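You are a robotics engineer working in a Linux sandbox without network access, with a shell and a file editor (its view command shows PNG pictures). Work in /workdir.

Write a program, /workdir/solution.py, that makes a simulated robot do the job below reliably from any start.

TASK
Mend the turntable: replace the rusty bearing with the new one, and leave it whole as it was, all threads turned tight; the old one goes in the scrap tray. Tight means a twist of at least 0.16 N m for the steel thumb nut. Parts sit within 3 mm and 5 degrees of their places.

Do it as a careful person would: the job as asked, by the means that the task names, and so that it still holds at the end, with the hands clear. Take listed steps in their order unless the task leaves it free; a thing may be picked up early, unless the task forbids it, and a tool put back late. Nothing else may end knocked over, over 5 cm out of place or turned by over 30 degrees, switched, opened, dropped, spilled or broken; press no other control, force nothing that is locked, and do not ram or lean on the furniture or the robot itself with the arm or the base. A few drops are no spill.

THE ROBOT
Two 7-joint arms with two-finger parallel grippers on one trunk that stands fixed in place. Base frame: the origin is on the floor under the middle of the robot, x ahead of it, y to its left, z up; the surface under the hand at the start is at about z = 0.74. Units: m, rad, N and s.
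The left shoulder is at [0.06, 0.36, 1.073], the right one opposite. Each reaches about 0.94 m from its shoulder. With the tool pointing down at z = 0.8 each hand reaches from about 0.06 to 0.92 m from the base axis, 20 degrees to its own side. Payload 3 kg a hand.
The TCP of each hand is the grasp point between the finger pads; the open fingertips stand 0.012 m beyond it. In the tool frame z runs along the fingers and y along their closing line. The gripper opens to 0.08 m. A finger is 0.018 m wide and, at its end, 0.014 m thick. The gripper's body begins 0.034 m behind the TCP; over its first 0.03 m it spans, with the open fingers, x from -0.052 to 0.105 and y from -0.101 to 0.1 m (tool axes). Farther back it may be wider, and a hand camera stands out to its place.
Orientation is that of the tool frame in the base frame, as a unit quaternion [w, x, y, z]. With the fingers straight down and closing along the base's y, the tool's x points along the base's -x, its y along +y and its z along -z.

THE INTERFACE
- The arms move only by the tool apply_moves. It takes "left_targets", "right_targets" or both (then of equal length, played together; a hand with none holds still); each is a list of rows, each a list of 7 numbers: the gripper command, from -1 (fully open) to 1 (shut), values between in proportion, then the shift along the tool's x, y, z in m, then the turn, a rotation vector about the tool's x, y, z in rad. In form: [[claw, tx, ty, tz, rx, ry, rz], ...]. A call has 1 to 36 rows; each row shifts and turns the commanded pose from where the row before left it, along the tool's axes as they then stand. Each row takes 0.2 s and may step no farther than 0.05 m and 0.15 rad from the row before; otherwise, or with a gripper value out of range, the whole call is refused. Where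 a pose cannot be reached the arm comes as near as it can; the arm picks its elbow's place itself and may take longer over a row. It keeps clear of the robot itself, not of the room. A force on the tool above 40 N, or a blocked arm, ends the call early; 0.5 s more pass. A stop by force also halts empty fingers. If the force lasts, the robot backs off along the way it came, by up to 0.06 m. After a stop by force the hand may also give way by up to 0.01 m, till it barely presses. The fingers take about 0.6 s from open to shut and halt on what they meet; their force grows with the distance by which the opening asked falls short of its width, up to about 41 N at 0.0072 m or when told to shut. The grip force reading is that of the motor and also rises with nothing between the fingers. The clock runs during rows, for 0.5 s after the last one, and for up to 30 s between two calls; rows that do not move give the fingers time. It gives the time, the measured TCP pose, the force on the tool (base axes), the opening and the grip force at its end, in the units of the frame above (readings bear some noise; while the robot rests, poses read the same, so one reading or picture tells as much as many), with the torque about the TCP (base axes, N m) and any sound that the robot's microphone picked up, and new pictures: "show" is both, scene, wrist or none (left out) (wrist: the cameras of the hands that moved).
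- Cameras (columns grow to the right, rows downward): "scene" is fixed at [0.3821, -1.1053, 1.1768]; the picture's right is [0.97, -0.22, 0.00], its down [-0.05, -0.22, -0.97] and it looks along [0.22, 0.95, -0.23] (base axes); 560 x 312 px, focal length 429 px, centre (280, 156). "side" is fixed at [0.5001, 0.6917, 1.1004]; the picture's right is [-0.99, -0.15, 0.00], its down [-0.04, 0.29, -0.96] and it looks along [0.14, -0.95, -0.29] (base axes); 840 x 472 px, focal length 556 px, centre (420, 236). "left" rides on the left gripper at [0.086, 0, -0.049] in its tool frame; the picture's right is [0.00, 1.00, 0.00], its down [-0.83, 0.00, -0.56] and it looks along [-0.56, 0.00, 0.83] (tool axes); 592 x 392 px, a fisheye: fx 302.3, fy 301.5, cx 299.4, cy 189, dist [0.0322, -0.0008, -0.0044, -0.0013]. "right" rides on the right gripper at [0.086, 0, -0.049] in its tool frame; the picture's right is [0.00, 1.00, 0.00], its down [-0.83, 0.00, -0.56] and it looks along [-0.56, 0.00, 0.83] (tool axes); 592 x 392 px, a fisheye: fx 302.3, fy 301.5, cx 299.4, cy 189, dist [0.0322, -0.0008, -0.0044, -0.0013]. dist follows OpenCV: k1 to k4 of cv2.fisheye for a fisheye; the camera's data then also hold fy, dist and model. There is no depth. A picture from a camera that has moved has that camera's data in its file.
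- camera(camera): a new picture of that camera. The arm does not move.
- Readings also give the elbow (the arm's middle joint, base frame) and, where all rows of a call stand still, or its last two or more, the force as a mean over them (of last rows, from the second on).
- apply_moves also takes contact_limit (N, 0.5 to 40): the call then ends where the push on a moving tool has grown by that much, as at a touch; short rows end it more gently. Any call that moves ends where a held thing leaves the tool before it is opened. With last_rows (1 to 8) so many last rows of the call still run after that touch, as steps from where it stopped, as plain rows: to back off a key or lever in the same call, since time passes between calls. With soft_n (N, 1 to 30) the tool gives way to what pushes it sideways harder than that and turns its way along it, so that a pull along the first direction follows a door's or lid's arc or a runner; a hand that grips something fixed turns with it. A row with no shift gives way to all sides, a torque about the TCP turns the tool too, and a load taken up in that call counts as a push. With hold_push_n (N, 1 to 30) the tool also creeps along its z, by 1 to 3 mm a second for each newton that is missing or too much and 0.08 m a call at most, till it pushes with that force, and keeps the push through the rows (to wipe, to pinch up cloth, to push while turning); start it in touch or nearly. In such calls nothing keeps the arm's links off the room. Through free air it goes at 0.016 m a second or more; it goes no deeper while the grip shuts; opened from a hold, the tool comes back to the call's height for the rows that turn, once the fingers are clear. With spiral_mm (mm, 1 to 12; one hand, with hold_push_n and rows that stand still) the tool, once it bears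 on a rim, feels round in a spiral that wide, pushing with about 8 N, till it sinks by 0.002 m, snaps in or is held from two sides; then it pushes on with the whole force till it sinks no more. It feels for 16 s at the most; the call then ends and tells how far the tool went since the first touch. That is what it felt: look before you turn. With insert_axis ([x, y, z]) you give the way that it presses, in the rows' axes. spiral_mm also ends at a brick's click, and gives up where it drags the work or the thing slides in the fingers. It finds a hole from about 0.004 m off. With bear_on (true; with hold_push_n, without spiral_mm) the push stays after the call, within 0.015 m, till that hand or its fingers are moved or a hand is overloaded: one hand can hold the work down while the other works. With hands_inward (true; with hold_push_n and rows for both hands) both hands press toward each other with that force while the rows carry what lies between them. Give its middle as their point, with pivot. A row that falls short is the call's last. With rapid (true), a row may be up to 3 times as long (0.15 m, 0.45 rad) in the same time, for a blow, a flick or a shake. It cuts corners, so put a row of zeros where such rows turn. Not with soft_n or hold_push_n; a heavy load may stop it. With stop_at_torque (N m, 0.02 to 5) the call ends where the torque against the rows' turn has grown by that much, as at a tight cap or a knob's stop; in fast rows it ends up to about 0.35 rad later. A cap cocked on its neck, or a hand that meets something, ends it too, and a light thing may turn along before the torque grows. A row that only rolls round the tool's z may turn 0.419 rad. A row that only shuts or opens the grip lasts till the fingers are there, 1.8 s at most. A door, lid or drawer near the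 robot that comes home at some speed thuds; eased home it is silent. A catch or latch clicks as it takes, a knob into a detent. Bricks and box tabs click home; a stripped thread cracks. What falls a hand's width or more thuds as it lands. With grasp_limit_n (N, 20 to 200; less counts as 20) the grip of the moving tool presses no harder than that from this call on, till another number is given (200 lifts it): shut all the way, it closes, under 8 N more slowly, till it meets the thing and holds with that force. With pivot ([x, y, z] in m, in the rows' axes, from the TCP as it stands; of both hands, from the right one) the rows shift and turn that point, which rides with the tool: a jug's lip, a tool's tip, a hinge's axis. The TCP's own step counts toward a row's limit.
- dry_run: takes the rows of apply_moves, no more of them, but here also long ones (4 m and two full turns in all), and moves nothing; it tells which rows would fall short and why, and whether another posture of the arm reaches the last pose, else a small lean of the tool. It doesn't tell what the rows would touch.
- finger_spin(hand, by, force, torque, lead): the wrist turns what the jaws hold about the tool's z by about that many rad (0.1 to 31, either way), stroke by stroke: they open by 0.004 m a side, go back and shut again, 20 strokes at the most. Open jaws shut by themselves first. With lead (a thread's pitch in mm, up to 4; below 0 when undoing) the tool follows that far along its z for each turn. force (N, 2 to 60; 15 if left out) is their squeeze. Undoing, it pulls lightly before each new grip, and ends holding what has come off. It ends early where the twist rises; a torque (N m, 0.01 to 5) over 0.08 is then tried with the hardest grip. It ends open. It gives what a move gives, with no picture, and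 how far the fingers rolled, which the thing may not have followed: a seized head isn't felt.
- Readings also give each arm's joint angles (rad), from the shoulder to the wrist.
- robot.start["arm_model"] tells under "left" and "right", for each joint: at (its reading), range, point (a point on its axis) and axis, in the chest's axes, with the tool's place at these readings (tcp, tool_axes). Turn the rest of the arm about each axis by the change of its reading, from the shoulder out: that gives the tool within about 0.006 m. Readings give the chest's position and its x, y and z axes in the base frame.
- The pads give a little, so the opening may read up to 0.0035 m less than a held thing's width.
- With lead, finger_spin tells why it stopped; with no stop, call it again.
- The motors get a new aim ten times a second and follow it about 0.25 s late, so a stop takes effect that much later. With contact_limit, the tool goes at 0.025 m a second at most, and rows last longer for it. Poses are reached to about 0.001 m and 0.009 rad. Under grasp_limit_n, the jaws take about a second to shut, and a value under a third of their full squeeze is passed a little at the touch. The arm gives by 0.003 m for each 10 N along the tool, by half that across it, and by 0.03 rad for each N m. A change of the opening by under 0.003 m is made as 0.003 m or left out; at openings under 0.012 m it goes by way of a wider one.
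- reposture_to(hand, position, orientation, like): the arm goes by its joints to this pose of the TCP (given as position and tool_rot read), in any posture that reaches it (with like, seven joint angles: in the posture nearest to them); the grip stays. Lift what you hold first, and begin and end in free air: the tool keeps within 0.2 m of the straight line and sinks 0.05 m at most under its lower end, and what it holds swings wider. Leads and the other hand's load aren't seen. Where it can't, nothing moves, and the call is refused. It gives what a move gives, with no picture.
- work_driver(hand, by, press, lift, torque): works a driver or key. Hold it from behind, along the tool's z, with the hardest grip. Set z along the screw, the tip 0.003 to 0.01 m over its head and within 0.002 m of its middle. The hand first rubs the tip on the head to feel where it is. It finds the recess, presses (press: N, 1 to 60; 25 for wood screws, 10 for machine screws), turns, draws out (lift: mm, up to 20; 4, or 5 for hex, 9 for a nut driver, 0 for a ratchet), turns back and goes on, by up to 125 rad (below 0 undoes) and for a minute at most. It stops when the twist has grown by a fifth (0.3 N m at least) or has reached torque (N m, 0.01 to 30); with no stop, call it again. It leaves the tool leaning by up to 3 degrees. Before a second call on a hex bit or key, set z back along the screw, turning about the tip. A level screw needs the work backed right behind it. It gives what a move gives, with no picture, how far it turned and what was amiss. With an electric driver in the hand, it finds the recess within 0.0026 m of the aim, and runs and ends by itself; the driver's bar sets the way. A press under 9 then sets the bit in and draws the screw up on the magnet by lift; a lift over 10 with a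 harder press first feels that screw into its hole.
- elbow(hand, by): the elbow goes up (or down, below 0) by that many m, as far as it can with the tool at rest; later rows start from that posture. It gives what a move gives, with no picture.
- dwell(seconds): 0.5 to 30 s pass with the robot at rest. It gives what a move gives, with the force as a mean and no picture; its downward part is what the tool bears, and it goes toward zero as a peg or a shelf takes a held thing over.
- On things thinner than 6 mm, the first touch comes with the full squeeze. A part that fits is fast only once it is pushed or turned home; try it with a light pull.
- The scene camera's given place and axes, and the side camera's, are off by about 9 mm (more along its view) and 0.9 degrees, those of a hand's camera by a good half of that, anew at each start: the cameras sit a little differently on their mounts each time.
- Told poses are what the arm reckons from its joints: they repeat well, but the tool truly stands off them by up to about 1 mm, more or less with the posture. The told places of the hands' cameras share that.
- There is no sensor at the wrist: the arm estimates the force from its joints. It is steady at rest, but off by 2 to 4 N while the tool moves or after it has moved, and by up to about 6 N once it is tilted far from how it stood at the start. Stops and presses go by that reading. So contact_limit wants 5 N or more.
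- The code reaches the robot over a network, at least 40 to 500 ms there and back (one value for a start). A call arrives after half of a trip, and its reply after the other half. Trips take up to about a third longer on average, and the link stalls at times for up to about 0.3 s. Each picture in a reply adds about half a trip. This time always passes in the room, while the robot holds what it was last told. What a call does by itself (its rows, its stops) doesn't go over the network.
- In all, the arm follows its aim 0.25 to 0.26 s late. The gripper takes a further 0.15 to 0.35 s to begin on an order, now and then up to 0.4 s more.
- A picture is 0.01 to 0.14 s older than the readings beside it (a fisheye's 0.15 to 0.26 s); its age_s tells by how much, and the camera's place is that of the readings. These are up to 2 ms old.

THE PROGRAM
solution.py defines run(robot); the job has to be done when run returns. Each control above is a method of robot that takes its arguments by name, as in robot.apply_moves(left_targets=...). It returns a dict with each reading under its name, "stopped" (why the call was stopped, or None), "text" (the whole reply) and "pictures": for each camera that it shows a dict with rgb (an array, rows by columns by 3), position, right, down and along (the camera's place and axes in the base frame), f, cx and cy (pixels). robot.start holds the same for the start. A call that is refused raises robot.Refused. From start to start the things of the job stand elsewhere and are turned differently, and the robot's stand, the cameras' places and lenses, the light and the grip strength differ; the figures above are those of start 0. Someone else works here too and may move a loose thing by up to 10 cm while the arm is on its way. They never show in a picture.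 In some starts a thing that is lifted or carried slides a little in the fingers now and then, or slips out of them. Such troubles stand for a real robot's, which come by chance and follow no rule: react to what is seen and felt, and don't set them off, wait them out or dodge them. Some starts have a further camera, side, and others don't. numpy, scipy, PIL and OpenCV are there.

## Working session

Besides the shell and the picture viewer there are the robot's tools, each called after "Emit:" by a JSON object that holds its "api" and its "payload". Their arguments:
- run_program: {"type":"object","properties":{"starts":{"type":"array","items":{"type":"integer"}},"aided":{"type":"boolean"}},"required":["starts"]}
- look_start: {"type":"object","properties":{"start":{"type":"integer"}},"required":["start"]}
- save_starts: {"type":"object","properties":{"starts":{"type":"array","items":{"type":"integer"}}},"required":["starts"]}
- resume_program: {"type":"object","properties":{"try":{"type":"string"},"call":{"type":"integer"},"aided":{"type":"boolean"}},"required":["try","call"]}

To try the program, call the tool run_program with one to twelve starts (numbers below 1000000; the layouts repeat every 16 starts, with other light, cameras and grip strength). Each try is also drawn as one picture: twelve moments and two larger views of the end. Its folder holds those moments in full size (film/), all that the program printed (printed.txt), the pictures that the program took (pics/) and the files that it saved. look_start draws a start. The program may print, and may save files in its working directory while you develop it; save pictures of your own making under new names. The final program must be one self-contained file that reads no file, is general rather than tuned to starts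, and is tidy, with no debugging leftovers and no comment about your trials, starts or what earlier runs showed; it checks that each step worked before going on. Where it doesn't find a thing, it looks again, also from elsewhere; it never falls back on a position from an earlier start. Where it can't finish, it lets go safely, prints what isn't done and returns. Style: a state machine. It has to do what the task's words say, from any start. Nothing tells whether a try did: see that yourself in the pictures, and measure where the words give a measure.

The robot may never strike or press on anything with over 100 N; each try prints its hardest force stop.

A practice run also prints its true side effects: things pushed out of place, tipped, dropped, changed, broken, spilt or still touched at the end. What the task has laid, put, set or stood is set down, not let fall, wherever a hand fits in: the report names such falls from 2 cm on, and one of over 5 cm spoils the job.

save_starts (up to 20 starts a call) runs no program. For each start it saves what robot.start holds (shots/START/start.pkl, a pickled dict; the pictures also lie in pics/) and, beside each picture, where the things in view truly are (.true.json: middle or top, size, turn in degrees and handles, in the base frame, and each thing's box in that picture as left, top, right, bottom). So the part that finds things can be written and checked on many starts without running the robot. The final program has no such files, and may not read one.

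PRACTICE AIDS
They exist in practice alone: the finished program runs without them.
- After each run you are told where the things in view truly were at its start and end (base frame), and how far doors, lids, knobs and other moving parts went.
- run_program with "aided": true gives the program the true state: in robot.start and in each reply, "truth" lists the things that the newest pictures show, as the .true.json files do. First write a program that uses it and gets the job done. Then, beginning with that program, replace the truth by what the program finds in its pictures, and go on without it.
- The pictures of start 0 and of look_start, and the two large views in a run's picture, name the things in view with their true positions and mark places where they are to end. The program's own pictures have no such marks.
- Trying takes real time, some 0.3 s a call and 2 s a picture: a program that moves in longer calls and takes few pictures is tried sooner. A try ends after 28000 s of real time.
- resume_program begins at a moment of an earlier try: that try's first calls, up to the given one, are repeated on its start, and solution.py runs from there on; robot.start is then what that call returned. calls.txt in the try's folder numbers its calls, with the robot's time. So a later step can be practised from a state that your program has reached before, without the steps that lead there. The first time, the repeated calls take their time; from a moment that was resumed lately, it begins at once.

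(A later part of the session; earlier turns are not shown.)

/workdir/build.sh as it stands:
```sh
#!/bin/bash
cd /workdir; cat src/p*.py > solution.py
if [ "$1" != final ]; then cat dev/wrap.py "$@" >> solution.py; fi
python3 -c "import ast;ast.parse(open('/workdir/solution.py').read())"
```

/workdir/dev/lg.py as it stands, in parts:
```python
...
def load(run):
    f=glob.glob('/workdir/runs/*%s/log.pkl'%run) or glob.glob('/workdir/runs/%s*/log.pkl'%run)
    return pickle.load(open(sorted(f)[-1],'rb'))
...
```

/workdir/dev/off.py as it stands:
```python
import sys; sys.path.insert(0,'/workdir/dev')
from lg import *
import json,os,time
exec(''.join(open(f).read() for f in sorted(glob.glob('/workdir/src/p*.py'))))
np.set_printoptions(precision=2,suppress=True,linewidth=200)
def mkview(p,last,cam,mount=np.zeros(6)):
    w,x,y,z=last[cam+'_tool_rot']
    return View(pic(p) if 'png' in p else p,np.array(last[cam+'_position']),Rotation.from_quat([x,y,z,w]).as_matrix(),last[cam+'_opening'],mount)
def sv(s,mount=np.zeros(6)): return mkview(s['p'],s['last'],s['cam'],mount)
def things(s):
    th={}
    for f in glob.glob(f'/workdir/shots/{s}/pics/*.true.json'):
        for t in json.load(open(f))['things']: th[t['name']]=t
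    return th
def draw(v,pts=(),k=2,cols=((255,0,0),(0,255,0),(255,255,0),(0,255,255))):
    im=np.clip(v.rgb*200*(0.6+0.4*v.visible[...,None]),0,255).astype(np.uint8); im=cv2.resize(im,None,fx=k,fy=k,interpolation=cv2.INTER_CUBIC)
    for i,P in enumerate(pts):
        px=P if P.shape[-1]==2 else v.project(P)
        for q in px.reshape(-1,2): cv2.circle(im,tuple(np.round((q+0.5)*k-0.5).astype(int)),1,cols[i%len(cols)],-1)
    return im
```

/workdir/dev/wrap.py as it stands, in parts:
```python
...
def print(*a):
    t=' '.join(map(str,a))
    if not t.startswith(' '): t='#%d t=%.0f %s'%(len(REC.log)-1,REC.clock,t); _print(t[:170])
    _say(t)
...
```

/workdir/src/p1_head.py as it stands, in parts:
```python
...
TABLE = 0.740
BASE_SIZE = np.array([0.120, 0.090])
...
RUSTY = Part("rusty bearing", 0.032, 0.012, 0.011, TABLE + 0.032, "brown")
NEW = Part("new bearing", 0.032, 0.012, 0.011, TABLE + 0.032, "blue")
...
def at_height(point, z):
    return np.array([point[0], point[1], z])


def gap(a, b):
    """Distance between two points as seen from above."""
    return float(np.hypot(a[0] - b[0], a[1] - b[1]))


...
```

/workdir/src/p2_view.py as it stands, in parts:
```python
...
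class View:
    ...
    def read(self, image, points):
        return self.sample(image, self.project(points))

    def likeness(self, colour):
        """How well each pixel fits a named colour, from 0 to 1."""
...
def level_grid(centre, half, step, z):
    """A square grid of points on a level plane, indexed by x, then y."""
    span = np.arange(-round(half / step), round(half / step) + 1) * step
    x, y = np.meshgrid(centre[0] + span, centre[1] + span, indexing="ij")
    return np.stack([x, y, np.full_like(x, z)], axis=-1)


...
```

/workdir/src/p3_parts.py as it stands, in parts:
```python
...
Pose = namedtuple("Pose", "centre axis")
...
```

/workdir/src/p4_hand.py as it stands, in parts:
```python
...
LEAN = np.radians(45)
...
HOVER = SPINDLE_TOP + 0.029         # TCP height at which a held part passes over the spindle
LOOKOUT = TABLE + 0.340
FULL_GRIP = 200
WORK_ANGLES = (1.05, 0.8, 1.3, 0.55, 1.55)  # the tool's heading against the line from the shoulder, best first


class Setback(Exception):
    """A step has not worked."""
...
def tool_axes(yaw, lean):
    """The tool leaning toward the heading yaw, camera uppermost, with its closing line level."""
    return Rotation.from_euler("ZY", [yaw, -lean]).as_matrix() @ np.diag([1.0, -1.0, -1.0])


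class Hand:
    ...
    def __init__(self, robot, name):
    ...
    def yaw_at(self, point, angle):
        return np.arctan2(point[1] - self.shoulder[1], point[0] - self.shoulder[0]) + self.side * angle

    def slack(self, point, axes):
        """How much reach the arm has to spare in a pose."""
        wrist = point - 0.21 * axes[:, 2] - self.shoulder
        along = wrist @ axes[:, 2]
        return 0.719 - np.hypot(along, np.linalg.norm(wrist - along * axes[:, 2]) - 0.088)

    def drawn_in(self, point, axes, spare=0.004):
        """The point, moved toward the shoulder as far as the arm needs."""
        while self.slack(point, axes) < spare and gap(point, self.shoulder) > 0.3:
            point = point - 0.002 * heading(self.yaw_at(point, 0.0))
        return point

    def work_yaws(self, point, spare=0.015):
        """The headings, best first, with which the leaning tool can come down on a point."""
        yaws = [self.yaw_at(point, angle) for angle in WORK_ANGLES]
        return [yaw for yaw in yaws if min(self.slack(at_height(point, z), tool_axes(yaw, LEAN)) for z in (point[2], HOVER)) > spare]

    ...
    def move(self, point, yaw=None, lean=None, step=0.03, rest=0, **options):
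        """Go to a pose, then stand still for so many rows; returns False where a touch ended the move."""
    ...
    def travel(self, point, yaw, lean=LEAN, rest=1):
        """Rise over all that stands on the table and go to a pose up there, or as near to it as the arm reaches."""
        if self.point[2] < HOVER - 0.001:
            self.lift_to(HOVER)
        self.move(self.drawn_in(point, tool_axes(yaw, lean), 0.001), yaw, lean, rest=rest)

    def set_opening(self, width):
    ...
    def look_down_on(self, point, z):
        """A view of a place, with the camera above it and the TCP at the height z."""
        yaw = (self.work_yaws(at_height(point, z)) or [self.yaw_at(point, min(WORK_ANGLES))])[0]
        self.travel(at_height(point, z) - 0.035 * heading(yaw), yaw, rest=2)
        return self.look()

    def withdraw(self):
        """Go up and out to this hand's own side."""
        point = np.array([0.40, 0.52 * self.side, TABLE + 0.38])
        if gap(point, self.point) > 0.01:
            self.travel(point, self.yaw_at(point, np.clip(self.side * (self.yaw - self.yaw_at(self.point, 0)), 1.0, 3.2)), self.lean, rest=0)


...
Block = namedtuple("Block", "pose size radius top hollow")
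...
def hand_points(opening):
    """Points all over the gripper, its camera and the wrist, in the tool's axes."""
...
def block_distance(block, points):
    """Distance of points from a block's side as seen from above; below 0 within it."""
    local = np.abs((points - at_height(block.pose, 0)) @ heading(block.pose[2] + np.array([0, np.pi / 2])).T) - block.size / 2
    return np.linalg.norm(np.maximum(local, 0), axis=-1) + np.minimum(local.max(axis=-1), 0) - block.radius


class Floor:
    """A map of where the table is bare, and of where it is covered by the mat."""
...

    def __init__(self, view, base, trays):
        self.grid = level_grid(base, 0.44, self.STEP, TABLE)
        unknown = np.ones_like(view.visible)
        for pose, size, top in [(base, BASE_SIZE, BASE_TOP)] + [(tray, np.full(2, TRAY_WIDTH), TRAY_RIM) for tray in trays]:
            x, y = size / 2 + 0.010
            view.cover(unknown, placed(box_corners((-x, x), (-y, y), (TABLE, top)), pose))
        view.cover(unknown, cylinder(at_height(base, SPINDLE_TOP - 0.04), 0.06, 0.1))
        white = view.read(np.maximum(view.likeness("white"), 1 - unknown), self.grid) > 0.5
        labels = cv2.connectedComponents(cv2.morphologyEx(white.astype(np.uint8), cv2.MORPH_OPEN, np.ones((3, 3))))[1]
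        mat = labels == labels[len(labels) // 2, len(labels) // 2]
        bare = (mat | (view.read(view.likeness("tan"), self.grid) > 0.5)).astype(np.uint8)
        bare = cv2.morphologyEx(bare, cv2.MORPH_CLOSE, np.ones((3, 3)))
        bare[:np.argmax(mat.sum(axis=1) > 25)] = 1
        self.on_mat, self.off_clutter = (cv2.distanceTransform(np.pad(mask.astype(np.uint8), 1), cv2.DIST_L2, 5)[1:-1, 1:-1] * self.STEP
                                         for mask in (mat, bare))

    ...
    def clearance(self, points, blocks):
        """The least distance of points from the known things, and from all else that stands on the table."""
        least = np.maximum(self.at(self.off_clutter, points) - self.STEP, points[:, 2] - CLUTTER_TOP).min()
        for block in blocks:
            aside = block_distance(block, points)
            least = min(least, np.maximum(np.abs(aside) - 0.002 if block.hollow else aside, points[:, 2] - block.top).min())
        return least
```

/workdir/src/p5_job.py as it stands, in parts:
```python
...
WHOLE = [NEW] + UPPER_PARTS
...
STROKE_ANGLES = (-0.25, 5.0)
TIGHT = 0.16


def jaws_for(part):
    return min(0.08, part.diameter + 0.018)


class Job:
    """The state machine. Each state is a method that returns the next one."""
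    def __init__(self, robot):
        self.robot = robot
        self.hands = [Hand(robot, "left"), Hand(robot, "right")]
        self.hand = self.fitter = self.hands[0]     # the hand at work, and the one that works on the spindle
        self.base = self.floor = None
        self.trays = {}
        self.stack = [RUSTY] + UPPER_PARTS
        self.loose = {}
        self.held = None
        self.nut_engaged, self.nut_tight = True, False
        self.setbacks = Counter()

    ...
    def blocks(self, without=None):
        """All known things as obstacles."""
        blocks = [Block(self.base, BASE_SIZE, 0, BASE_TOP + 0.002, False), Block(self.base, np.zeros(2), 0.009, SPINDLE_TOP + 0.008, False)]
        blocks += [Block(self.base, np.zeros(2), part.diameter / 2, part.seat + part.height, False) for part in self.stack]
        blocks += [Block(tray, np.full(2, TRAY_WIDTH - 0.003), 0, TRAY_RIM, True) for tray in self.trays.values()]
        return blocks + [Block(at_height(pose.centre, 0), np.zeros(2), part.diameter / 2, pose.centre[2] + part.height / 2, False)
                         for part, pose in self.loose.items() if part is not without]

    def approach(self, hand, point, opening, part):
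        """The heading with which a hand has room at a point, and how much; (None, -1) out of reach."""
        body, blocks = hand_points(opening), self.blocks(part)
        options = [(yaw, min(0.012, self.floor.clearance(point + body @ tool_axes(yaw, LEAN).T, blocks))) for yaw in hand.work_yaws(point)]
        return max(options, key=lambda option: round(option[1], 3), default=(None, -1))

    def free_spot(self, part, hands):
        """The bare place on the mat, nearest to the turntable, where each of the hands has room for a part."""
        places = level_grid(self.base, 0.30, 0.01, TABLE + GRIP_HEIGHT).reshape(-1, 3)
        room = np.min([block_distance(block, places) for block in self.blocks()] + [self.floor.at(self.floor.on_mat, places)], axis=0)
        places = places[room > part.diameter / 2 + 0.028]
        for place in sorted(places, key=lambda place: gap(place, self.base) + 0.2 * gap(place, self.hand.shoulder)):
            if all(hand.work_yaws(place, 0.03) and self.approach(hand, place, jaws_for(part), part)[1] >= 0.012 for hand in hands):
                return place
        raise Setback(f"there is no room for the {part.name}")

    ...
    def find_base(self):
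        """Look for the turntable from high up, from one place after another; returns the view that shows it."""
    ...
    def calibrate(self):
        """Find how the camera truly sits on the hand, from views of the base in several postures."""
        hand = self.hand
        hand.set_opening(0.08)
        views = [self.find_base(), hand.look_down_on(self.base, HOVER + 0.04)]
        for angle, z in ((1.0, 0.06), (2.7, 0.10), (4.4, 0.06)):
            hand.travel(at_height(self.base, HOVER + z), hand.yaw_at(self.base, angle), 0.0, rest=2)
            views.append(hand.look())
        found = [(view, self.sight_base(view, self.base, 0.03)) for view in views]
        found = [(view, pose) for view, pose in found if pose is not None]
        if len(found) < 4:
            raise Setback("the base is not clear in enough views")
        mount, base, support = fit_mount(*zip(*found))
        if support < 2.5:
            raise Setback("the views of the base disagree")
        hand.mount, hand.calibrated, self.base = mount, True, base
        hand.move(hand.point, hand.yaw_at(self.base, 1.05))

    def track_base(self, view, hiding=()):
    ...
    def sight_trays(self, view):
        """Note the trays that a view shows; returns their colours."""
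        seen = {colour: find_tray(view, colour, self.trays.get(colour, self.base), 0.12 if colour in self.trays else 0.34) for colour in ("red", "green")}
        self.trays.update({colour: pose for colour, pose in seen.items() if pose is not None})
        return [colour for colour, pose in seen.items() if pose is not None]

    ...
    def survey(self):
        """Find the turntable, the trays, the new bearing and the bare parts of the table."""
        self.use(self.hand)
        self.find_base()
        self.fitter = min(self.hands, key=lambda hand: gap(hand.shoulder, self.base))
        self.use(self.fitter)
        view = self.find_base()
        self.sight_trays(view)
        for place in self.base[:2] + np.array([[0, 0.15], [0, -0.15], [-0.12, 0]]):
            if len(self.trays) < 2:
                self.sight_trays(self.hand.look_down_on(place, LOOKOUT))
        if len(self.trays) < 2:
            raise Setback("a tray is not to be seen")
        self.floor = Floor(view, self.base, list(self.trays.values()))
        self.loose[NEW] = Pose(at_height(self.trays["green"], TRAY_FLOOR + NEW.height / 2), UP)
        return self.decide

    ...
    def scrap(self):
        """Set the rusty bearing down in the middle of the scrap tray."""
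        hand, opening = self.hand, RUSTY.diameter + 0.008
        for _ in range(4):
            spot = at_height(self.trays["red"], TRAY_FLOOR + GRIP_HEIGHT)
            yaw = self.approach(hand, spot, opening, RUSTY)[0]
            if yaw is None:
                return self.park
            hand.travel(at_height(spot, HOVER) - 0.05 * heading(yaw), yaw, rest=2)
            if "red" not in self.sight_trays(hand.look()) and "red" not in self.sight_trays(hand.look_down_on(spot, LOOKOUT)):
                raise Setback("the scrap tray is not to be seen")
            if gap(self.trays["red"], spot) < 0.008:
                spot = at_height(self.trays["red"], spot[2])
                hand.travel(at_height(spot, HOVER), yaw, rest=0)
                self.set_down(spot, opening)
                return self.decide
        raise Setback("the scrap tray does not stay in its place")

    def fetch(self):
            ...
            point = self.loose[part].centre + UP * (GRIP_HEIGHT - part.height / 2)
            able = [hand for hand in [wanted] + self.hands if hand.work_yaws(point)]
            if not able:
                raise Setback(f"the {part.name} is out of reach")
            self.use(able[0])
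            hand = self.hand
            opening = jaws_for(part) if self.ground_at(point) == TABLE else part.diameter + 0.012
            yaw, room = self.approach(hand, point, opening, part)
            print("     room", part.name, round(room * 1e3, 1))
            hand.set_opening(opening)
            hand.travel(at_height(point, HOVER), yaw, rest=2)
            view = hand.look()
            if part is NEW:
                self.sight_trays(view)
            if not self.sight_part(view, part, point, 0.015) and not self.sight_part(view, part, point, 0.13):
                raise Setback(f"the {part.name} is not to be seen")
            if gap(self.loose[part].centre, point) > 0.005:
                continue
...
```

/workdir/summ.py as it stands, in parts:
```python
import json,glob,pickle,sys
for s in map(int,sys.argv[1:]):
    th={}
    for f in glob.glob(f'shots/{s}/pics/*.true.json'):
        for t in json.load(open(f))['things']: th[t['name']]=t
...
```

View /workdir/v/a.png

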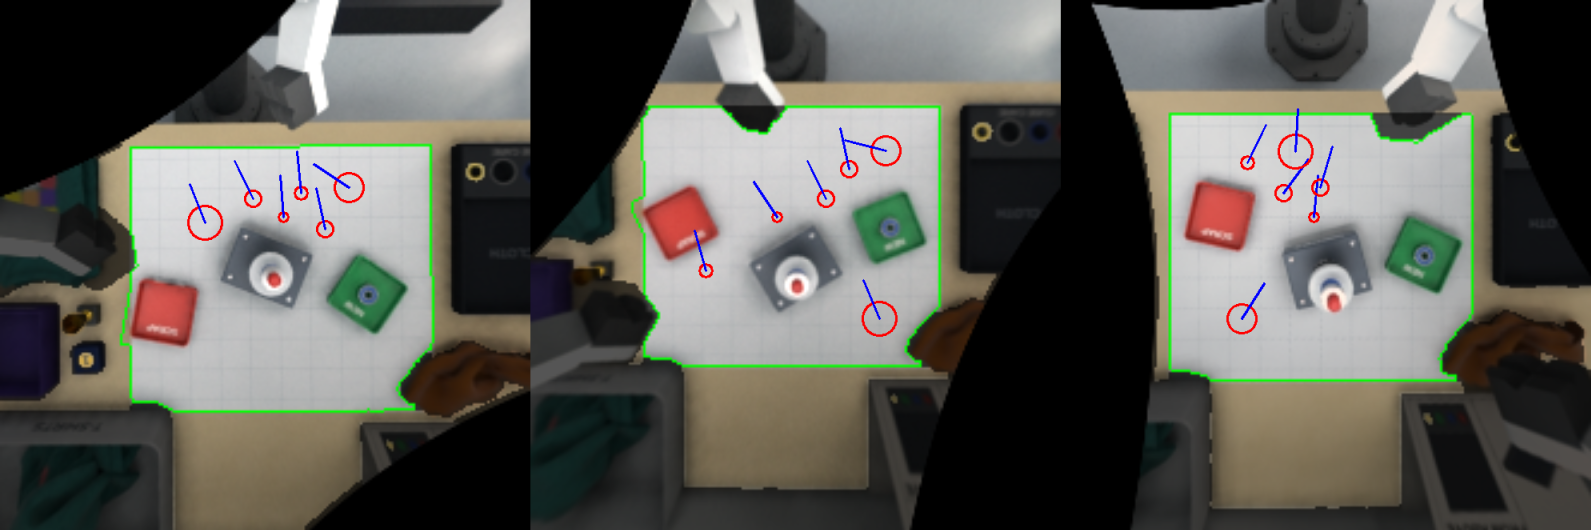

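```bash
cd /workdir && python3 summ.py 3 | cut -c1-150 | grep -v -e sleeve -e collar -e platter -e disc; cat > /tmp/t2.py <<'EOF'
exec(open('/workdir/dev/off.py').read())
for s in range(16):
    th=things(s); d=pickle.load(open(f'/workdir/shots/{s}/start.pkl','rb'))
    class R: start=d
    j=Job(R); T=np.array(th['turntable base']['centre']); h=min(j.hands,key=lambda h:gap(h.shoulder,T))
    B=[Block(np.r_[t['centre'][:2],np.radians(t['yaw'])],np.array(t['size'][:2]),0,t['foot_top_z'][1],False) for n,t in th.items() if 'size' in t and 'centre' in t and n not in [p.name for p in WHOLE+[RUSTY]]+['turntable base'] and 0.73<t['foot_top_z'][0]<0.76]
    B+=[Block(np.r_[T[:2],np.radians(th['turntable base']['yaw']+90)],BASE_SIZE,0,0.772,False),Block(T,np.zeros(2),0.006,0.863,False)]
    o='%2d %-5s'%(s,h.name)
    for P in (th['turn scrap']['top'],th['new bearing']['centre']):
        P=at_height(P,0.762); o+=' | %.2f'%gap(P,h.shoulder)
        for a in (0.3,0.55,0.8,1.05,1.3,1.55,1.8,2.1,-1.3,-1.05,-0.8,-0.55):
            A=tool_axes(h.yaw_at(P,a),LEAN); pts=P+hand_points(0.044)@A.T
            c=min(np.maximum(block_distance(b,pts),pts[:,2]-b.top).min() for b in B)
            o+=' %3d'%(c*1e3) if min(h.slack(P,A),h.slack(at_height(P,HOVER),A))>0.015 else '   .'
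    print(o)
EOF
python3 /tmp/t2.py
```

```text
== 3 ['scene', 'right', 'left', 'side'] [0.4857, 0.2584, 1.0197] [0.5426, -0.101, 1.0577] [-0.0003, -0.0, 1.073]
    turn scrap [0.662, -0.065, 0.744] [0.089, 0.089] -101.0  None
    spares tray [0.634, 0.263, 0.748] [0.095, 0.095, 0.016] -125.0  [0.74, 0.756]
    scrap tray [0.662, -0.065, 0.748] [0.095, 0.095, 0.016] -101.0  [0.74, 0.756]
    new bearing [0.634, 0.263, 0.75] [0.032, 0.032, 0.012] -125.0  [0.744, 0.756]
    folded teal t-shirt [0.515, -0.26, 0.75] [0.189, 0.229, 0.021] -91.0  [0.738, 0.762]
    cube care case [0.53, 0.5, 0.752] [0.19, 0.27, 0.024] -90.0  [0.74, 0.764]
    trophy [0.665, -0.19, 0.766] [0.032, 0.032, 0.052] -90.0  [0.74, 0.792]
    rusty bearing [0.588, 0.1, 0.778] [0.032, 0.032, 0.012] -112.0  [0.772, 0.784]
    turntable base [0.588, 0.1, 0.802] [0.12, 0.09, 0.124] -112.0  [0.74, 0.863]
    steel thumb nut [0.588, 0.1, 0.847] [0.029, 0.029, 0.014] -112.0  [0.84, 0.854]
    red dust cap [0.588, 0.1, 0.863] [0.016, 0.016, 0.016] -112.0  [0.855, 0.871]
 0 right | 0.68  -9  -9  -9  -9  -9  -9  -9  -9  -9  -9  -9  -9 | 0.80  65  74  88 106   .   .   .   .   .  42  49  34
 1 right | 0.63  -9  -9  -9  -9  -9  -9  -9  -9  -9  -9  -9  -9 | 0.79  -9  -9  -9  -9  -9   .   .   .  -9  -9  -9  -9
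 2 left  | 0.77  -9  -9  -9  -9  -9   .   .   .  -9  -9  -9  -9 | 0.66  -9  -9  -9  -9  -9  -9  -9  -9  -9  -9  -9  -9
 3 left  | 0.74  -9  -9  -9  -9  -9  -9   .   .  -9  -9  -9  -9 | 0.58  -9  -9  -9  -9  -9  -9  -9  -9  -9  -9  -9  -9
 4 left  | 0.83  -9  -9  -9  -9   .   .   .   .   .  -9  -9  -9 | 0.66  -9  -9  -9  -9  -9  -9  -9  -9  -9  -9  -9  -9
 5 right | 0.63   1   9  12  12  10   8   6  16  22  24  34  17 | 0.80  -9  -9  -9  -9   .   .   .   .   .  -9  -9  -9
 6 left  | 0.80  17   9   9  10   7   .   .   .   9   9  20  10 | 0.61  -9  -9  -9  -9  -9  -9  -9  -9  -9  -9  -9  -9
 7 left  | 0.73   9  10  19   7   7  16   .   .  27  17   7   1 | 0.59  -9  -9  -9  -9  -9  -9  -9  -9  -9  -9  -9  -9
 8 left  | 0.77  -9  -9  -9  -9  -9   .   .   .  -9  -9  -9  -9 | 0.74  46  43  43  48  48  34   .   .  49  51  56  49
 9 right | 0.51  -9  -9  -9  -9  -9  -9  -9  -9  -9  -9  -9  -9 | 0.69  -9  -9  -9  -9  -9  -9  -9   .  -9  -9  -9  -9
10 left  | 0.66  -9  -9  -9  -9  -9  -9  -9  -9  -9  -9  -9  -9 | 0.58  -9  -9  -9  -9  -9  -9  -9  -9  -9  -9  -9  -9
11 left  | 0.78  -9  -9  -9  -9  -9   .   .   .  -9  -9  -9  -9 | 0.65  -9  -9  -9  -9  -9  -9  -9  -9  -9  -9  -9  -9
12 left  | 0.79  -9  -9  -9  -9  -9   .   .   .  -9  -9  -9  -9 | 0.67  18   4   1   1   9   7   6   0  77  78  78  72
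13 right | 0.60  -9  -9  -9  -9  -9  -9  -9  -9  -9  -9  -9  -9 | 0.81  -9  -9  -9  -9   .   .   .   .   .  -9  -9  -9
14 right | 0.67  -9  -9  -9  -9  -9  -9  -9  -9  -9  -9  -9  -9 | 0.87   8  18   .   .   .   .   .   .   .   .   .   9
15 left  | 0.81  -9  -9  -9  -9   .   .   .   .   .  -9  -9  -9 | 0.65  26   5   1   1   9   9  -1  -1  56  60  55  48
```

```bash
cd /workdir && sed -i "s/+\['turntable base'\]/+['turntable base','spares tray','scrap tray']/; s/o+=' %3d'%(c\*1e3)/o+=' %3d'%min(99,c*1e3)/; s/o='%2d %-5s'%(s,h.name)/o='%2d %-5s %s'%(s,h.name,'T' if 'trophy' in th else '-')/" /tmp/t2.py && python3 /tmp/t2.py; python3 - <<'EOF'
import json,glob
N={}
for f in glob.glob('/workdir/shots/*/pics/*.true.json'):
    for t in json.load(open(f))['things']: N[t['name']]=(t.get('size'),t.get('foot_top_z'))
print(N)
EOF
```

```text
 0 right T | 0.68  15   1   1   1   9   8  -4   1  15  19  16   7 | 0.80  65  74  88  99   .   .   .   .   .  42  49  34
 1 right - | 0.63  11  20  24  27  28  18  26  41  18  18  18  19 | 0.79  11   9   9   9   9   .   .   .   9  20   6   6
 2 left  T | 0.77  11  12  11  11  11   .   .   .   7  11  10  18 | 0.66  17  32  27  27  29  24  16  18  18  19  17  12
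 3 left  T | 0.74   9   4   6  -1  -1   7   .   .  24  24  13   1 | 0.58   9  10  20  20   6   8  20  12  41  39  35  28
 4 left  T | 0.83   3   9  19  19   .   .   .   .   .   4  -1  12 | 0.66  11  23  22  27  27  30   9  10  16  16  17   9
 5 right T | 0.63   1   9  12  12  10   8   6  16  22  24  34  17 | 0.80   9   9   1  23   .   .   .   .   .  24  13   1
 6 left  T | 0.80  17   9   9  10   7   .   .   .   9   9  20  10 | 0.61   9  11  27  33  39  28  31  41   9   9   9   9
 7 left  T | 0.73   9  10  19   7   7  16   .   .  27  17   7   1 | 0.59   9   9  19  34  39  39  46  36  -4  -4   1   8
 8 left  T | 0.77  41  30  27  30  43   .   .   .  36  27  27  41 | 0.74  46  43  44  48  48  34   .   .  49  51  56  49
 9 right T | 0.51   1   1   1   1   1   0  -2   0  49  58  43  45 | 0.69  27  18   9   9   9   9  16   .  27  14  11  21
10 left  T | 0.66  28  13  11  11  11  16  18  17   6   2  18  19 | 0.58   9  10  32  36  28  27  38  28   2   4   9   9
11 left  T | 0.78  26  12  11  11  11   .   .   .  16  24  31  27 | 0.65  23  26  15   9   9   9  19  11  23  23  17  17
12 left  T | 0.79   1  12  17  14  18   .   .   .   0   3   5   6 | 0.67  18   4   1   1   9   7   6   0  77  78  78  72
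13 right T | 0.60  22  34  39  32  26  14   8   9  21  26  19   8 | 0.81  99  99  99  99   .   .   .   .   .  72  76  88
14 right T | 0.67  30  26  17   9  14  27  23   6  31  29  31  19 | 0.87   8  18   .   .   .   .   .   .   .   .   .   9
15 left  T | 0.81  38  32  20  19   .   .   .   .   .  13  25  27 | 0.65  26   5   1   1   9   9  -1  -1  56  60  55  48
{'turntable base': ([0.12, 0.09, 0.124], [0.74, 0.863]), 'new bearing': ([0.032, 0.032, 0.012], [0.744, 0.756]), 'black index disc': ([0.048, 0.048, 0.014], [0.784, 0.798]), 'brass sleeve': ([0.022, 0.022, 0.018], [0.798, 0.816]), 'white platter': ([0.058, 0.058, 0.012], [0.816, 0.828]), 'blue collar': ([0.028, 0.028, 0.011], [0.828, 0.839]), 'steel thumb nut': ([0.029, 0.029, 0.014], [0.84, 0.854]), 'red dust cap': ([0.016, 0.016, 0.016], [0.855, 0.871]), 'rusty bearing': ([0.032, 0.032, 0.012], [0.772, 0.784]), 'turn scrap': ([0.089, 0.089], None), 'spares tray': ([0.095, 0.095, 0.016], [0.74, 0.756]), 'trophy': ([0.032, 0.032, 0.052], [0.74, 0.792]), 'folded teal t-shirt': ([0.189, 0.229, 0.021], [0.738, 0.762]), 'scrap tray': ([0.095, 0.095, 0.016], [0.74, 0.756]), 'cube care case': ([0.19, 0.27, 0.024], [0.74, 0.764]), 'orange cloth': (None, None), 'red oil dropper': ([0.025, 0.025, 0.063], [0.74, 0.803]), 'yellow tension key': ([0.018, 0.018, 0.046], [0.74, 0.786]), 'medal': ([0.042, 0.042, 0.018], [0.74, 0.758]), 'gift box': ([0.11, 0.13, 0.04], [0.74, 0.78]), 'blue dropper cap': ([0.016, 0.016, 0.022], [0.74, 0.762])}
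```

```bash
cd /workdir && python3 - <<'EOF'
s=open('src/p4_hand.py').read()
s=s.replace('''WORK_ANGLES = (1.05, 0.8, 1.3, 0.55, 1.55)  # the tool's heading against the line from the shoulder, best first
''','''# Headings of the leaning tool against the line from the shoulder, best first. The mirrored ones lie most of a turn away.
WORK_ANGLES = np.array([1.05, 0.8, 1.3, 0.55, 1.55, 1.8])
ALL_ANGLES = np.r_[WORK_ANGLES, 2 * np.pi - WORK_ANGLES]
''')
s=s.replace('''    def slack(self''','''    def angle(self):
        return self.side * (self.yaw - self.yaw_at(self.point, 0.0))

    def slack(self''')
s=s.replace('''spare=0.015):
        """The headings''','''spare=0.015, angles=WORK_ANGLES):
        """The headings''').replace('for angle in WORK_ANGLES]','for angle in angles]')
s=s.replace('''        self.move(self.drawn_in(point, tool_axes(yaw, lean), 0.001), yaw, lean, rest=rest)
''','''        angle = self.side * (yaw - self.yaw_at(point, 0.0))
        if (self.lean > 0 or lean > 0) and (angle > np.pi) != (self.angle() > np.pi):
            gate = self.drawn_in(at_height(self.point, max(self.point[2], HOVER + 0.03)), tool_axes(0.0, 0.0), 0.02)
            for each in (self.angle(), angle):
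                self.move(gate, self.yaw_at(gate, np.clip(each, 1.3, 2 * np.pi - 1.3)), 0.0)
        self.move(self.drawn_in(point, tool_axes(yaw, lean), 0.001), yaw, lean, rest=rest)
''')
s=s.replace('''            self.travel(point, self.yaw_at(point, np.clip(self.side * (self.yaw - self.yaw_at(self.point, 0)), 1.0, 3.2)), self.lean, rest=0)
''','''            self.travel(point, self.yaw_at(point, np.clip(self.angle(), 1.05, 2 * np.pi - 1.3)), self.lean, rest=0)
''')
a=s.index('    def __init__(self, view, base, trays)'); b=s.index('        bare = cv2.morphologyEx(bare')
s=s[:a]+'''    def __init__(self, views, base, known):
        self.grid = level_grid(base, 0.44, self.STEP, TABLE)
        white = np.any([block_distance(block, self.grid) < 0.012 for block in known], axis=0)
        tan = np.zeros_like(white)
        for view in views:
            steep = np.linalg.norm((self.grid - view.origin)[..., :2], axis=2) < 1.3 * (view.origin[2] - TABLE)
            white |= steep & (view.read(view.likeness("white"), self.grid) > 0.5)
            tan |= steep & (view.read(view.likeness("tan"), self.grid) > 0.5)
        labels = cv2.connectedComponents(cv2.morphologyEx(white.astype(np.uint8), cv2.MORPH_OPEN, np.ones((3, 3))))[1]
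        mat = labels == labels[len(labels) // 2, len(labels) // 2]
        bare = (mat | tan).astype(np.uint8)
'''+s[b:]
open('src/p4_hand.py','w').write(s)
s=open('src/p5_job.py').read()
s=s.replace('''    def approach(self, hand, point, opening, part):''','''    def approach(self, hand, point, opening, part, angles=ALL_ANGLES):''')
s=s.replace('''        options = [(yaw, min(0.012, self.floor.clearance(point + body @ tool_axes(yaw, LEAN).T, blocks))) for yaw in hand.work_yaws(point)]
        return max(options, key=lambda option: round(option[1], 3), default=(None, -1))
''','''        best = (None, -1)
        for yaw in hand.work_yaws(point, angles=angles):
            room = min(ROOM, self.floor.clearance(point + body @ tool_axes(yaw, LEAN).T, blocks))
            if room > best[1] + 0.0015 or room == ROOM:
                best = (yaw, room)
            if room == ROOM:
                break
        return best
''')
s=s.replace('''jaws_for(part), part)[1] >= 0.012 for''','''jaws_for(part), part, WORK_ANGLES)[1] == ROOM for''')
s=s.replace('TIGHT = 0.16\n','TIGHT = 0.16\nROOM = 0.012                        # clearance round the hand that is as good as any more\n')
s=s.replace('''        self.base = self.floor = None
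''','''        self.base = self.floor = None
        self.overviews = []
''')
s=s.replace('''        hand.mount, hand.calibrated, self.base = mount, True, base
''','''        hand.mount, hand.calibrated, self.base = mount, True, base
        self.overviews += [view for view, _ in found]
''')
a=s.index('        view = self.find_base()\n        self.sight_trays(view)'); b=s.index('        self.loose[NEW] = Pose(at_height(self.trays')
s=s[:a]+'''        for shift in ((-0.06, 0.13), (-0.06, -0.13)):
            self.overviews.append(self.hand.look_down_on(self.base[:2] + shift, LOOKOUT))
            self.sight_trays(self.overviews[-1])
        if len(self.trays) < 2:
            raise Setback("a tray is not to be seen")
        self.floor = Floor(self.overviews, self.base, self.blocks())
'''+s[b:]
s=s.replace('''            yaw = self.approach(hand, spot, opening, RUSTY)[0]
''','''            yaw, room = self.approach(hand, spot, opening, RUSTY)
            print("     room scrap", round(room * 1e3, 1), yaw and round(hand.side * (yaw - hand.yaw_at(spot, 0)), 2))
''').replace('''round(room * 1e3, 1))
            hand.set_opening''','''round(room * 1e3, 1), round(hand.side * (yaw - hand.yaw_at(point, 0)), 2))
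            hand.set_opening''')
open('src/p5_job.py','w').write(s)
EOF
./build.sh; sed -n '/def withdraw/,/rest=0/p' src/p4_hand.py
```

```text
    def withdraw(self):
        """Go up and out to this hand's own side."""
        point = np.array([0.40, 0.52 * self.side, TABLE + 0.38])
        if gap(point, self.point) > 0.01:
            self.travel(point, self.yaw_at(point, np.clip(self.angle(), 1.05, 2 * np.pi - 1.3)), self.lean, rest=0)
```

Emit:
{"api": "run_program", "payload": {"starts": [9,14,0,11], "aided": true}}

```text
start 9: the program ran to its end; ended at 87 s after 49 calls; force stops 0; side effects: none; picture: runs/014_start9/film.png
truly, at the start (base frame, m): turntable base middle [0.543, -0.043, 0.802], turned -90.0 degrees; new bearing middle [0.521, 0.151, 0.75], turned -103.0 degrees; black index disc middle [0.543, -0.043, 0.791], turned -90.0 degrees; brass sleeve middle [0.543, -0.043, 0.807], turned -90.0 degrees; white platter middle [0.543, -0.043, 0.822], turned -90.0 degrees; blue collar middle [0.543, -0.043, 0.833], turned -90.0 degrees; steel thumb nut middle [0.543, -0.043, 0.847], turned -90.0 degrees; red dust cap middle [0.543, -0.043, 0.863], turned -90.0 degrees; rusty bearing middle [0.543, -0.043, 0.778], turned -90.0 degrees; turn scrap top [0.532, -0.167, 0.744], turned -91.0 degrees; spares tray middle [0.521, 0.151, 0.748], turned -103.0 degrees; trophy middle [0.615, -0.34, 0.766], turned -90.0 degrees; medal middle [0.685, -0.34, 0.749], turned -86.0 degrees; cube care case middle [0.48, 0.35, 0.752], turned -90.0 degrees; scrap tray middle [0.532, -0.167, 0.748], turned -91.0 degrees; gift box middle [0.665, -0.45, 0.76], turned -90.0 degrees
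truly, at the end (base frame, m): turntable base middle [0.543, -0.043, 0.802], turned -90.0 degrees; new bearing middle [0.521, 0.151, 0.75], turned -103.0 degrees; black index disc middle [0.543, -0.043, 0.791], turned -90.0 degrees; brass sleeve middle [0.543, -0.043, 0.807], turned -90.0 degrees; white platter middle [0.543, -0.043, 0.822], turned -90.0 degrees; blue collar middle [0.543, -0.043, 0.833], turned -90.0 degrees; steel thumb nut middle [0.543, -0.043, 0.847], turned -90.0 degrees; red dust cap middle [0.543, -0.043, 0.863], turned -90.0 degrees; rusty bearing middle [0.543, -0.043, 0.778], turned -90.0 degrees; turn scrap top [0.532, -0.167, 0.744], turned -91.0 degrees; red oil dropper middle [0.403, 0.5, 0.771], turned -90.0 degrees; yellow tension key middle [0.455, 0.5, 0.763], turned -90.0 degrees; blue dropper cap middle [0.352, 0.5, 0.751], turned -90.0 degrees; scrap tray middle [0.532, -0.167, 0.748], turned -91.0 degrees; spares tray middle [0.521, 0.151, 0.748], turned -103.0 degrees; green tin lid middle [0.513, 0.5, 0.745], turned -90.0 degrees
#18 t=36 Setback in 'survey': the base is not clear in enough views
#30 t=56 Setback in 'survey': the base is not clear in enough views
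#42 t=77 Setback in 'survey': the base is not clear in enough views
#42 t=77 Not done.

start 14: the program ran to its end; ended at 99 s after 49 calls; force stops 0; side effects: none; picture: runs/014_start14/film.png
truly, at the start (base frame, m): turntable base middle [0.788, -0.017, 0.802], turned -75.0 degrees; new bearing middle [0.769, 0.139, 0.75], turned -115.0 degrees; black index disc middle [0.788, -0.017, 0.791], turned -75.0 degrees; brass sleeve middle [0.788, -0.017, 0.807], turned -75.0 degrees; white platter middle [0.788, -0.017, 0.822], turned -75.0 degrees; blue collar middle [0.788, -0.017, 0.833], turned -75.0 degrees; steel thumb nut middle [0.788, -0.017, 0.847], turned -75.0 degrees; red dust cap middle [0.788, -0.017, 0.863], turned -75.0 degrees; rusty bearing middle [0.788, -0.017, 0.778], turned -75.0 degrees; turn scrap top [0.706, -0.187, 0.744], turned -103.0 degrees; folded teal t-shirt middle [0.655, -0.415, 0.771], turned -89.0 degrees; folded teal t-shirt middle [0.665, -0.411, 0.75], turned -91.0 degrees; scrap tray middle [0.706, -0.187, 0.748], turned -103.0 degrees; trophy middle [0.815, -0.34, 0.766], turned -90.0 degrees; cube care case middle [0.68, 0.35, 0.752], turned -90.0 degrees; red oil dropper middle [0.603, 0.5, 0.771], turned -90.0 degrees
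truly, at the end (base frame, m): turntable base middle [0.788, -0.017, 0.802], turned -75.0 degrees; new bearing middle [0.769, 0.139, 0.75], turned -115.0 degrees; black index disc middle [0.788, -0.017, 0.791], turned -75.0 degrees; brass sleeve middle [0.788, -0.017, 0.807], turned -75.0 degrees; white platter middle [0.788, -0.017, 0.822], turned -75.0 degrees; blue collar middle [0.788, -0.017, 0.833], turned -75.0 degrees; steel thumb nut middle [0.788, -0.017, 0.847], turned -75.0 degrees; red dust cap middle [0.788, -0.017, 0.863], turned -75.0 degrees; rusty bearing middle [0.788, -0.017, 0.778], turned -75.0 degrees; turn scrap top [0.706, -0.187, 0.744], turned -103.0 degrees; spares tray middle [0.769, 0.139, 0.748], turned -115.0 degrees; scrap tray middle [0.706, -0.187, 0.748], turned -103.0 degrees; blue dropper cap middle [0.552, 0.5, 0.751], turned -90.0 degrees; red oil dropper middle [0.603, 0.5, 0.771], turned -90.0 degrees; yellow tension key middle [0.655, 0.5, 0.763], turned -90.0 degrees
#18 t=39 Setback in 'survey': the base is not clear in enough views
#30 t=62 Setback in 'survey': the base is not clear in enough views
#42 t=87 Setback in 'survey': the base is not clear in enough views
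#42 t=87 Not done.

start 0: the program ran to its end; ended at 79 s after 49 calls; force stops 0; side effects: none; picture: runs/014_start0/film.png
truly, at the start (base frame, m): turntable base middle [0.719, -0.003, 0.802], turned -146.0 degrees; new bearing middle [0.629, 0.206, 0.75], turned -61.0 degrees; black index disc middle [0.719, -0.003, 0.791], turned -146.0 degrees; brass sleeve middle [0.719, -0.003, 0.807], turned -146.0 degrees; white platter middle [0.719, -0.003, 0.822], turned -146.0 degrees; blue collar middle [0.719, -0.003, 0.833], turned -146.0 degrees; steel thumb nut middle [0.719, -0.003, 0.847], turned -146.0 degrees; red dust cap middle [0.719, -0.003, 0.863], turned -146.0 degrees; rusty bearing middle [0.719, -0.003, 0.778], turned -146.0 degrees; turn scrap top [0.705, -0.151, 0.744], turned -73.0 degrees; folded teal t-shirt middle [0.555, -0.364, 0.771], turned -89.0 degrees; folded teal t-shirt middle [0.565, -0.36, 0.75], turned -91.0 degrees; trophy middle [0.715, -0.29, 0.766], turned -90.0 degrees; gift box middle [0.765, -0.4, 0.76], turned -90.0 degrees; medal middle [0.785, -0.29, 0.749], turned -86.0 degrees; scrap tray middle [0.705, -0.151, 0.748], turned -73.0 degrees
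truly, at the end (base frame, m): turntable base middle [0.719, -0.003, 0.802], turned -146.0 degrees; new bearing middle [0.629, 0.206, 0.75], turned -61.0 degrees; black index disc middle [0.719, -0.003, 0.791], turned -146.0 degrees; brass sleeve middle [0.719, -0.003, 0.807], turned -146.0 degrees; white platter middle [0.719, -0.003, 0.822], turned -146.0 degrees; blue collar middle [0.719, -0.003, 0.833], turned -146.0 degrees; steel thumb nut middle [0.719, -0.003, 0.847], turned -146.0 degrees; red dust cap middle [0.719, -0.003, 0.863], turned -146.0 degrees; rusty bearing middle [0.719, -0.003, 0.778], turned -146.0 degrees; turn scrap top [0.705, -0.151, 0.744], turned -73.0 degrees; red oil dropper middle [0.503, 0.55, 0.771], turned -90.0 degrees; blue dropper cap middle [0.452, 0.55, 0.751], turned -90.0 degrees; scrap tray middle [0.705, -0.151, 0.748], turned -73.0 degrees; spares tray middle [0.629, 0.206, 0.748], turned -61.0 degrees; yellow tension key middle [0.555, 0.55, 0.763], turned -90.0 degrees; cube care case middle [0.58, 0.4, 0.752], turned -90.0 degrees
#18 t=33 Setback in 'survey': the base is not clear in enough views
#30 t=52 Setback in 'survey': the base is not clear in enough views
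#42 t=70 Setback in 'survey': the base is not clear in enough views
#42 t=70 Not done.

start 11: the program ran to its end; ended at 76 s after 46 calls; force stops 0; side effects: none; picture: runs/014_start11/film.png
truly, at the start (base frame, m): turntable base middle [0.758, 0.083, 0.802], turned -59.0 degrees; new bearing middle [0.693, 0.236, 0.75], turned -68.0 degrees; black index disc middle [0.758, 0.083, 0.791], turned -59.0 degrees; brass sleeve middle [0.758, 0.083, 0.807], turned -59.0 degrees; white platter middle [0.758, 0.083, 0.822], turned -59.0 degrees; blue collar middle [0.758, 0.083, 0.833], turned -59.0 degrees; steel thumb nut middle [0.758, 0.083, 0.847], turned -59.0 degrees; red dust cap middle [0.758, 0.083, 0.863], turned -59.0 degrees; rusty bearing middle [0.758, 0.083, 0.778], turned -59.0 degrees; turn scrap top [0.686, -0.107, 0.744], turned -63.0 degrees; folded teal t-shirt middle [0.605, -0.314, 0.771], turned -89.0 degrees; folded teal t-shirt middle [0.615, -0.31, 0.75], turned -91.0 degrees; cube care case middle [0.63, 0.45, 0.752], turned -90.0 degrees; spares tray middle [0.693, 0.236, 0.748], turned -68.0 degrees; trophy middle [0.765, -0.24, 0.766], turned -90.0 degrees; scrap tray middle [0.686, -0.107, 0.748], turned -63.0 degrees
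truly, at the end (base frame, m): turntable base middle [0.758, 0.083, 0.802], turned -59.0 degrees; new bearing middle [0.693, 0.236, 0.75], turned -68.0 degrees; black index disc middle [0.758, 0.083, 0.791], turned -59.0 degrees; brass sleeve middle [0.758, 0.083, 0.807], turned -59.0 degrees; white platter middle [0.758, 0.083, 0.822], turned -59.0 degrees; blue collar middle [0.758, 0.083, 0.833], turned -59.0 degrees; steel thumb nut middle [0.758, 0.083, 0.847], turned -59.0 degrees; red dust cap middle [0.758, 0.083, 0.863], turned -59.0 degrees; rusty bearing middle [0.758, 0.083, 0.778], turned -59.0 degrees; turn scrap top [0.686, -0.107, 0.744], turned -63.0 degrees; scrap tray middle [0.686, -0.107, 0.748], turned -63.0 degrees; spares tray middle [0.693, 0.236, 0.748], turned -68.0 degrees; trophy middle [0.765, -0.24, 0.766], turned -90.0 degrees
#15 t=25 Setback in 'survey': the base is not clear in enough views
#27 t=45 Setback in 'survey': the base is not clear in enough views
#39 t=66 Setback in 'survey': the base is not clear in enough views
#39 t=66 Not done.
```

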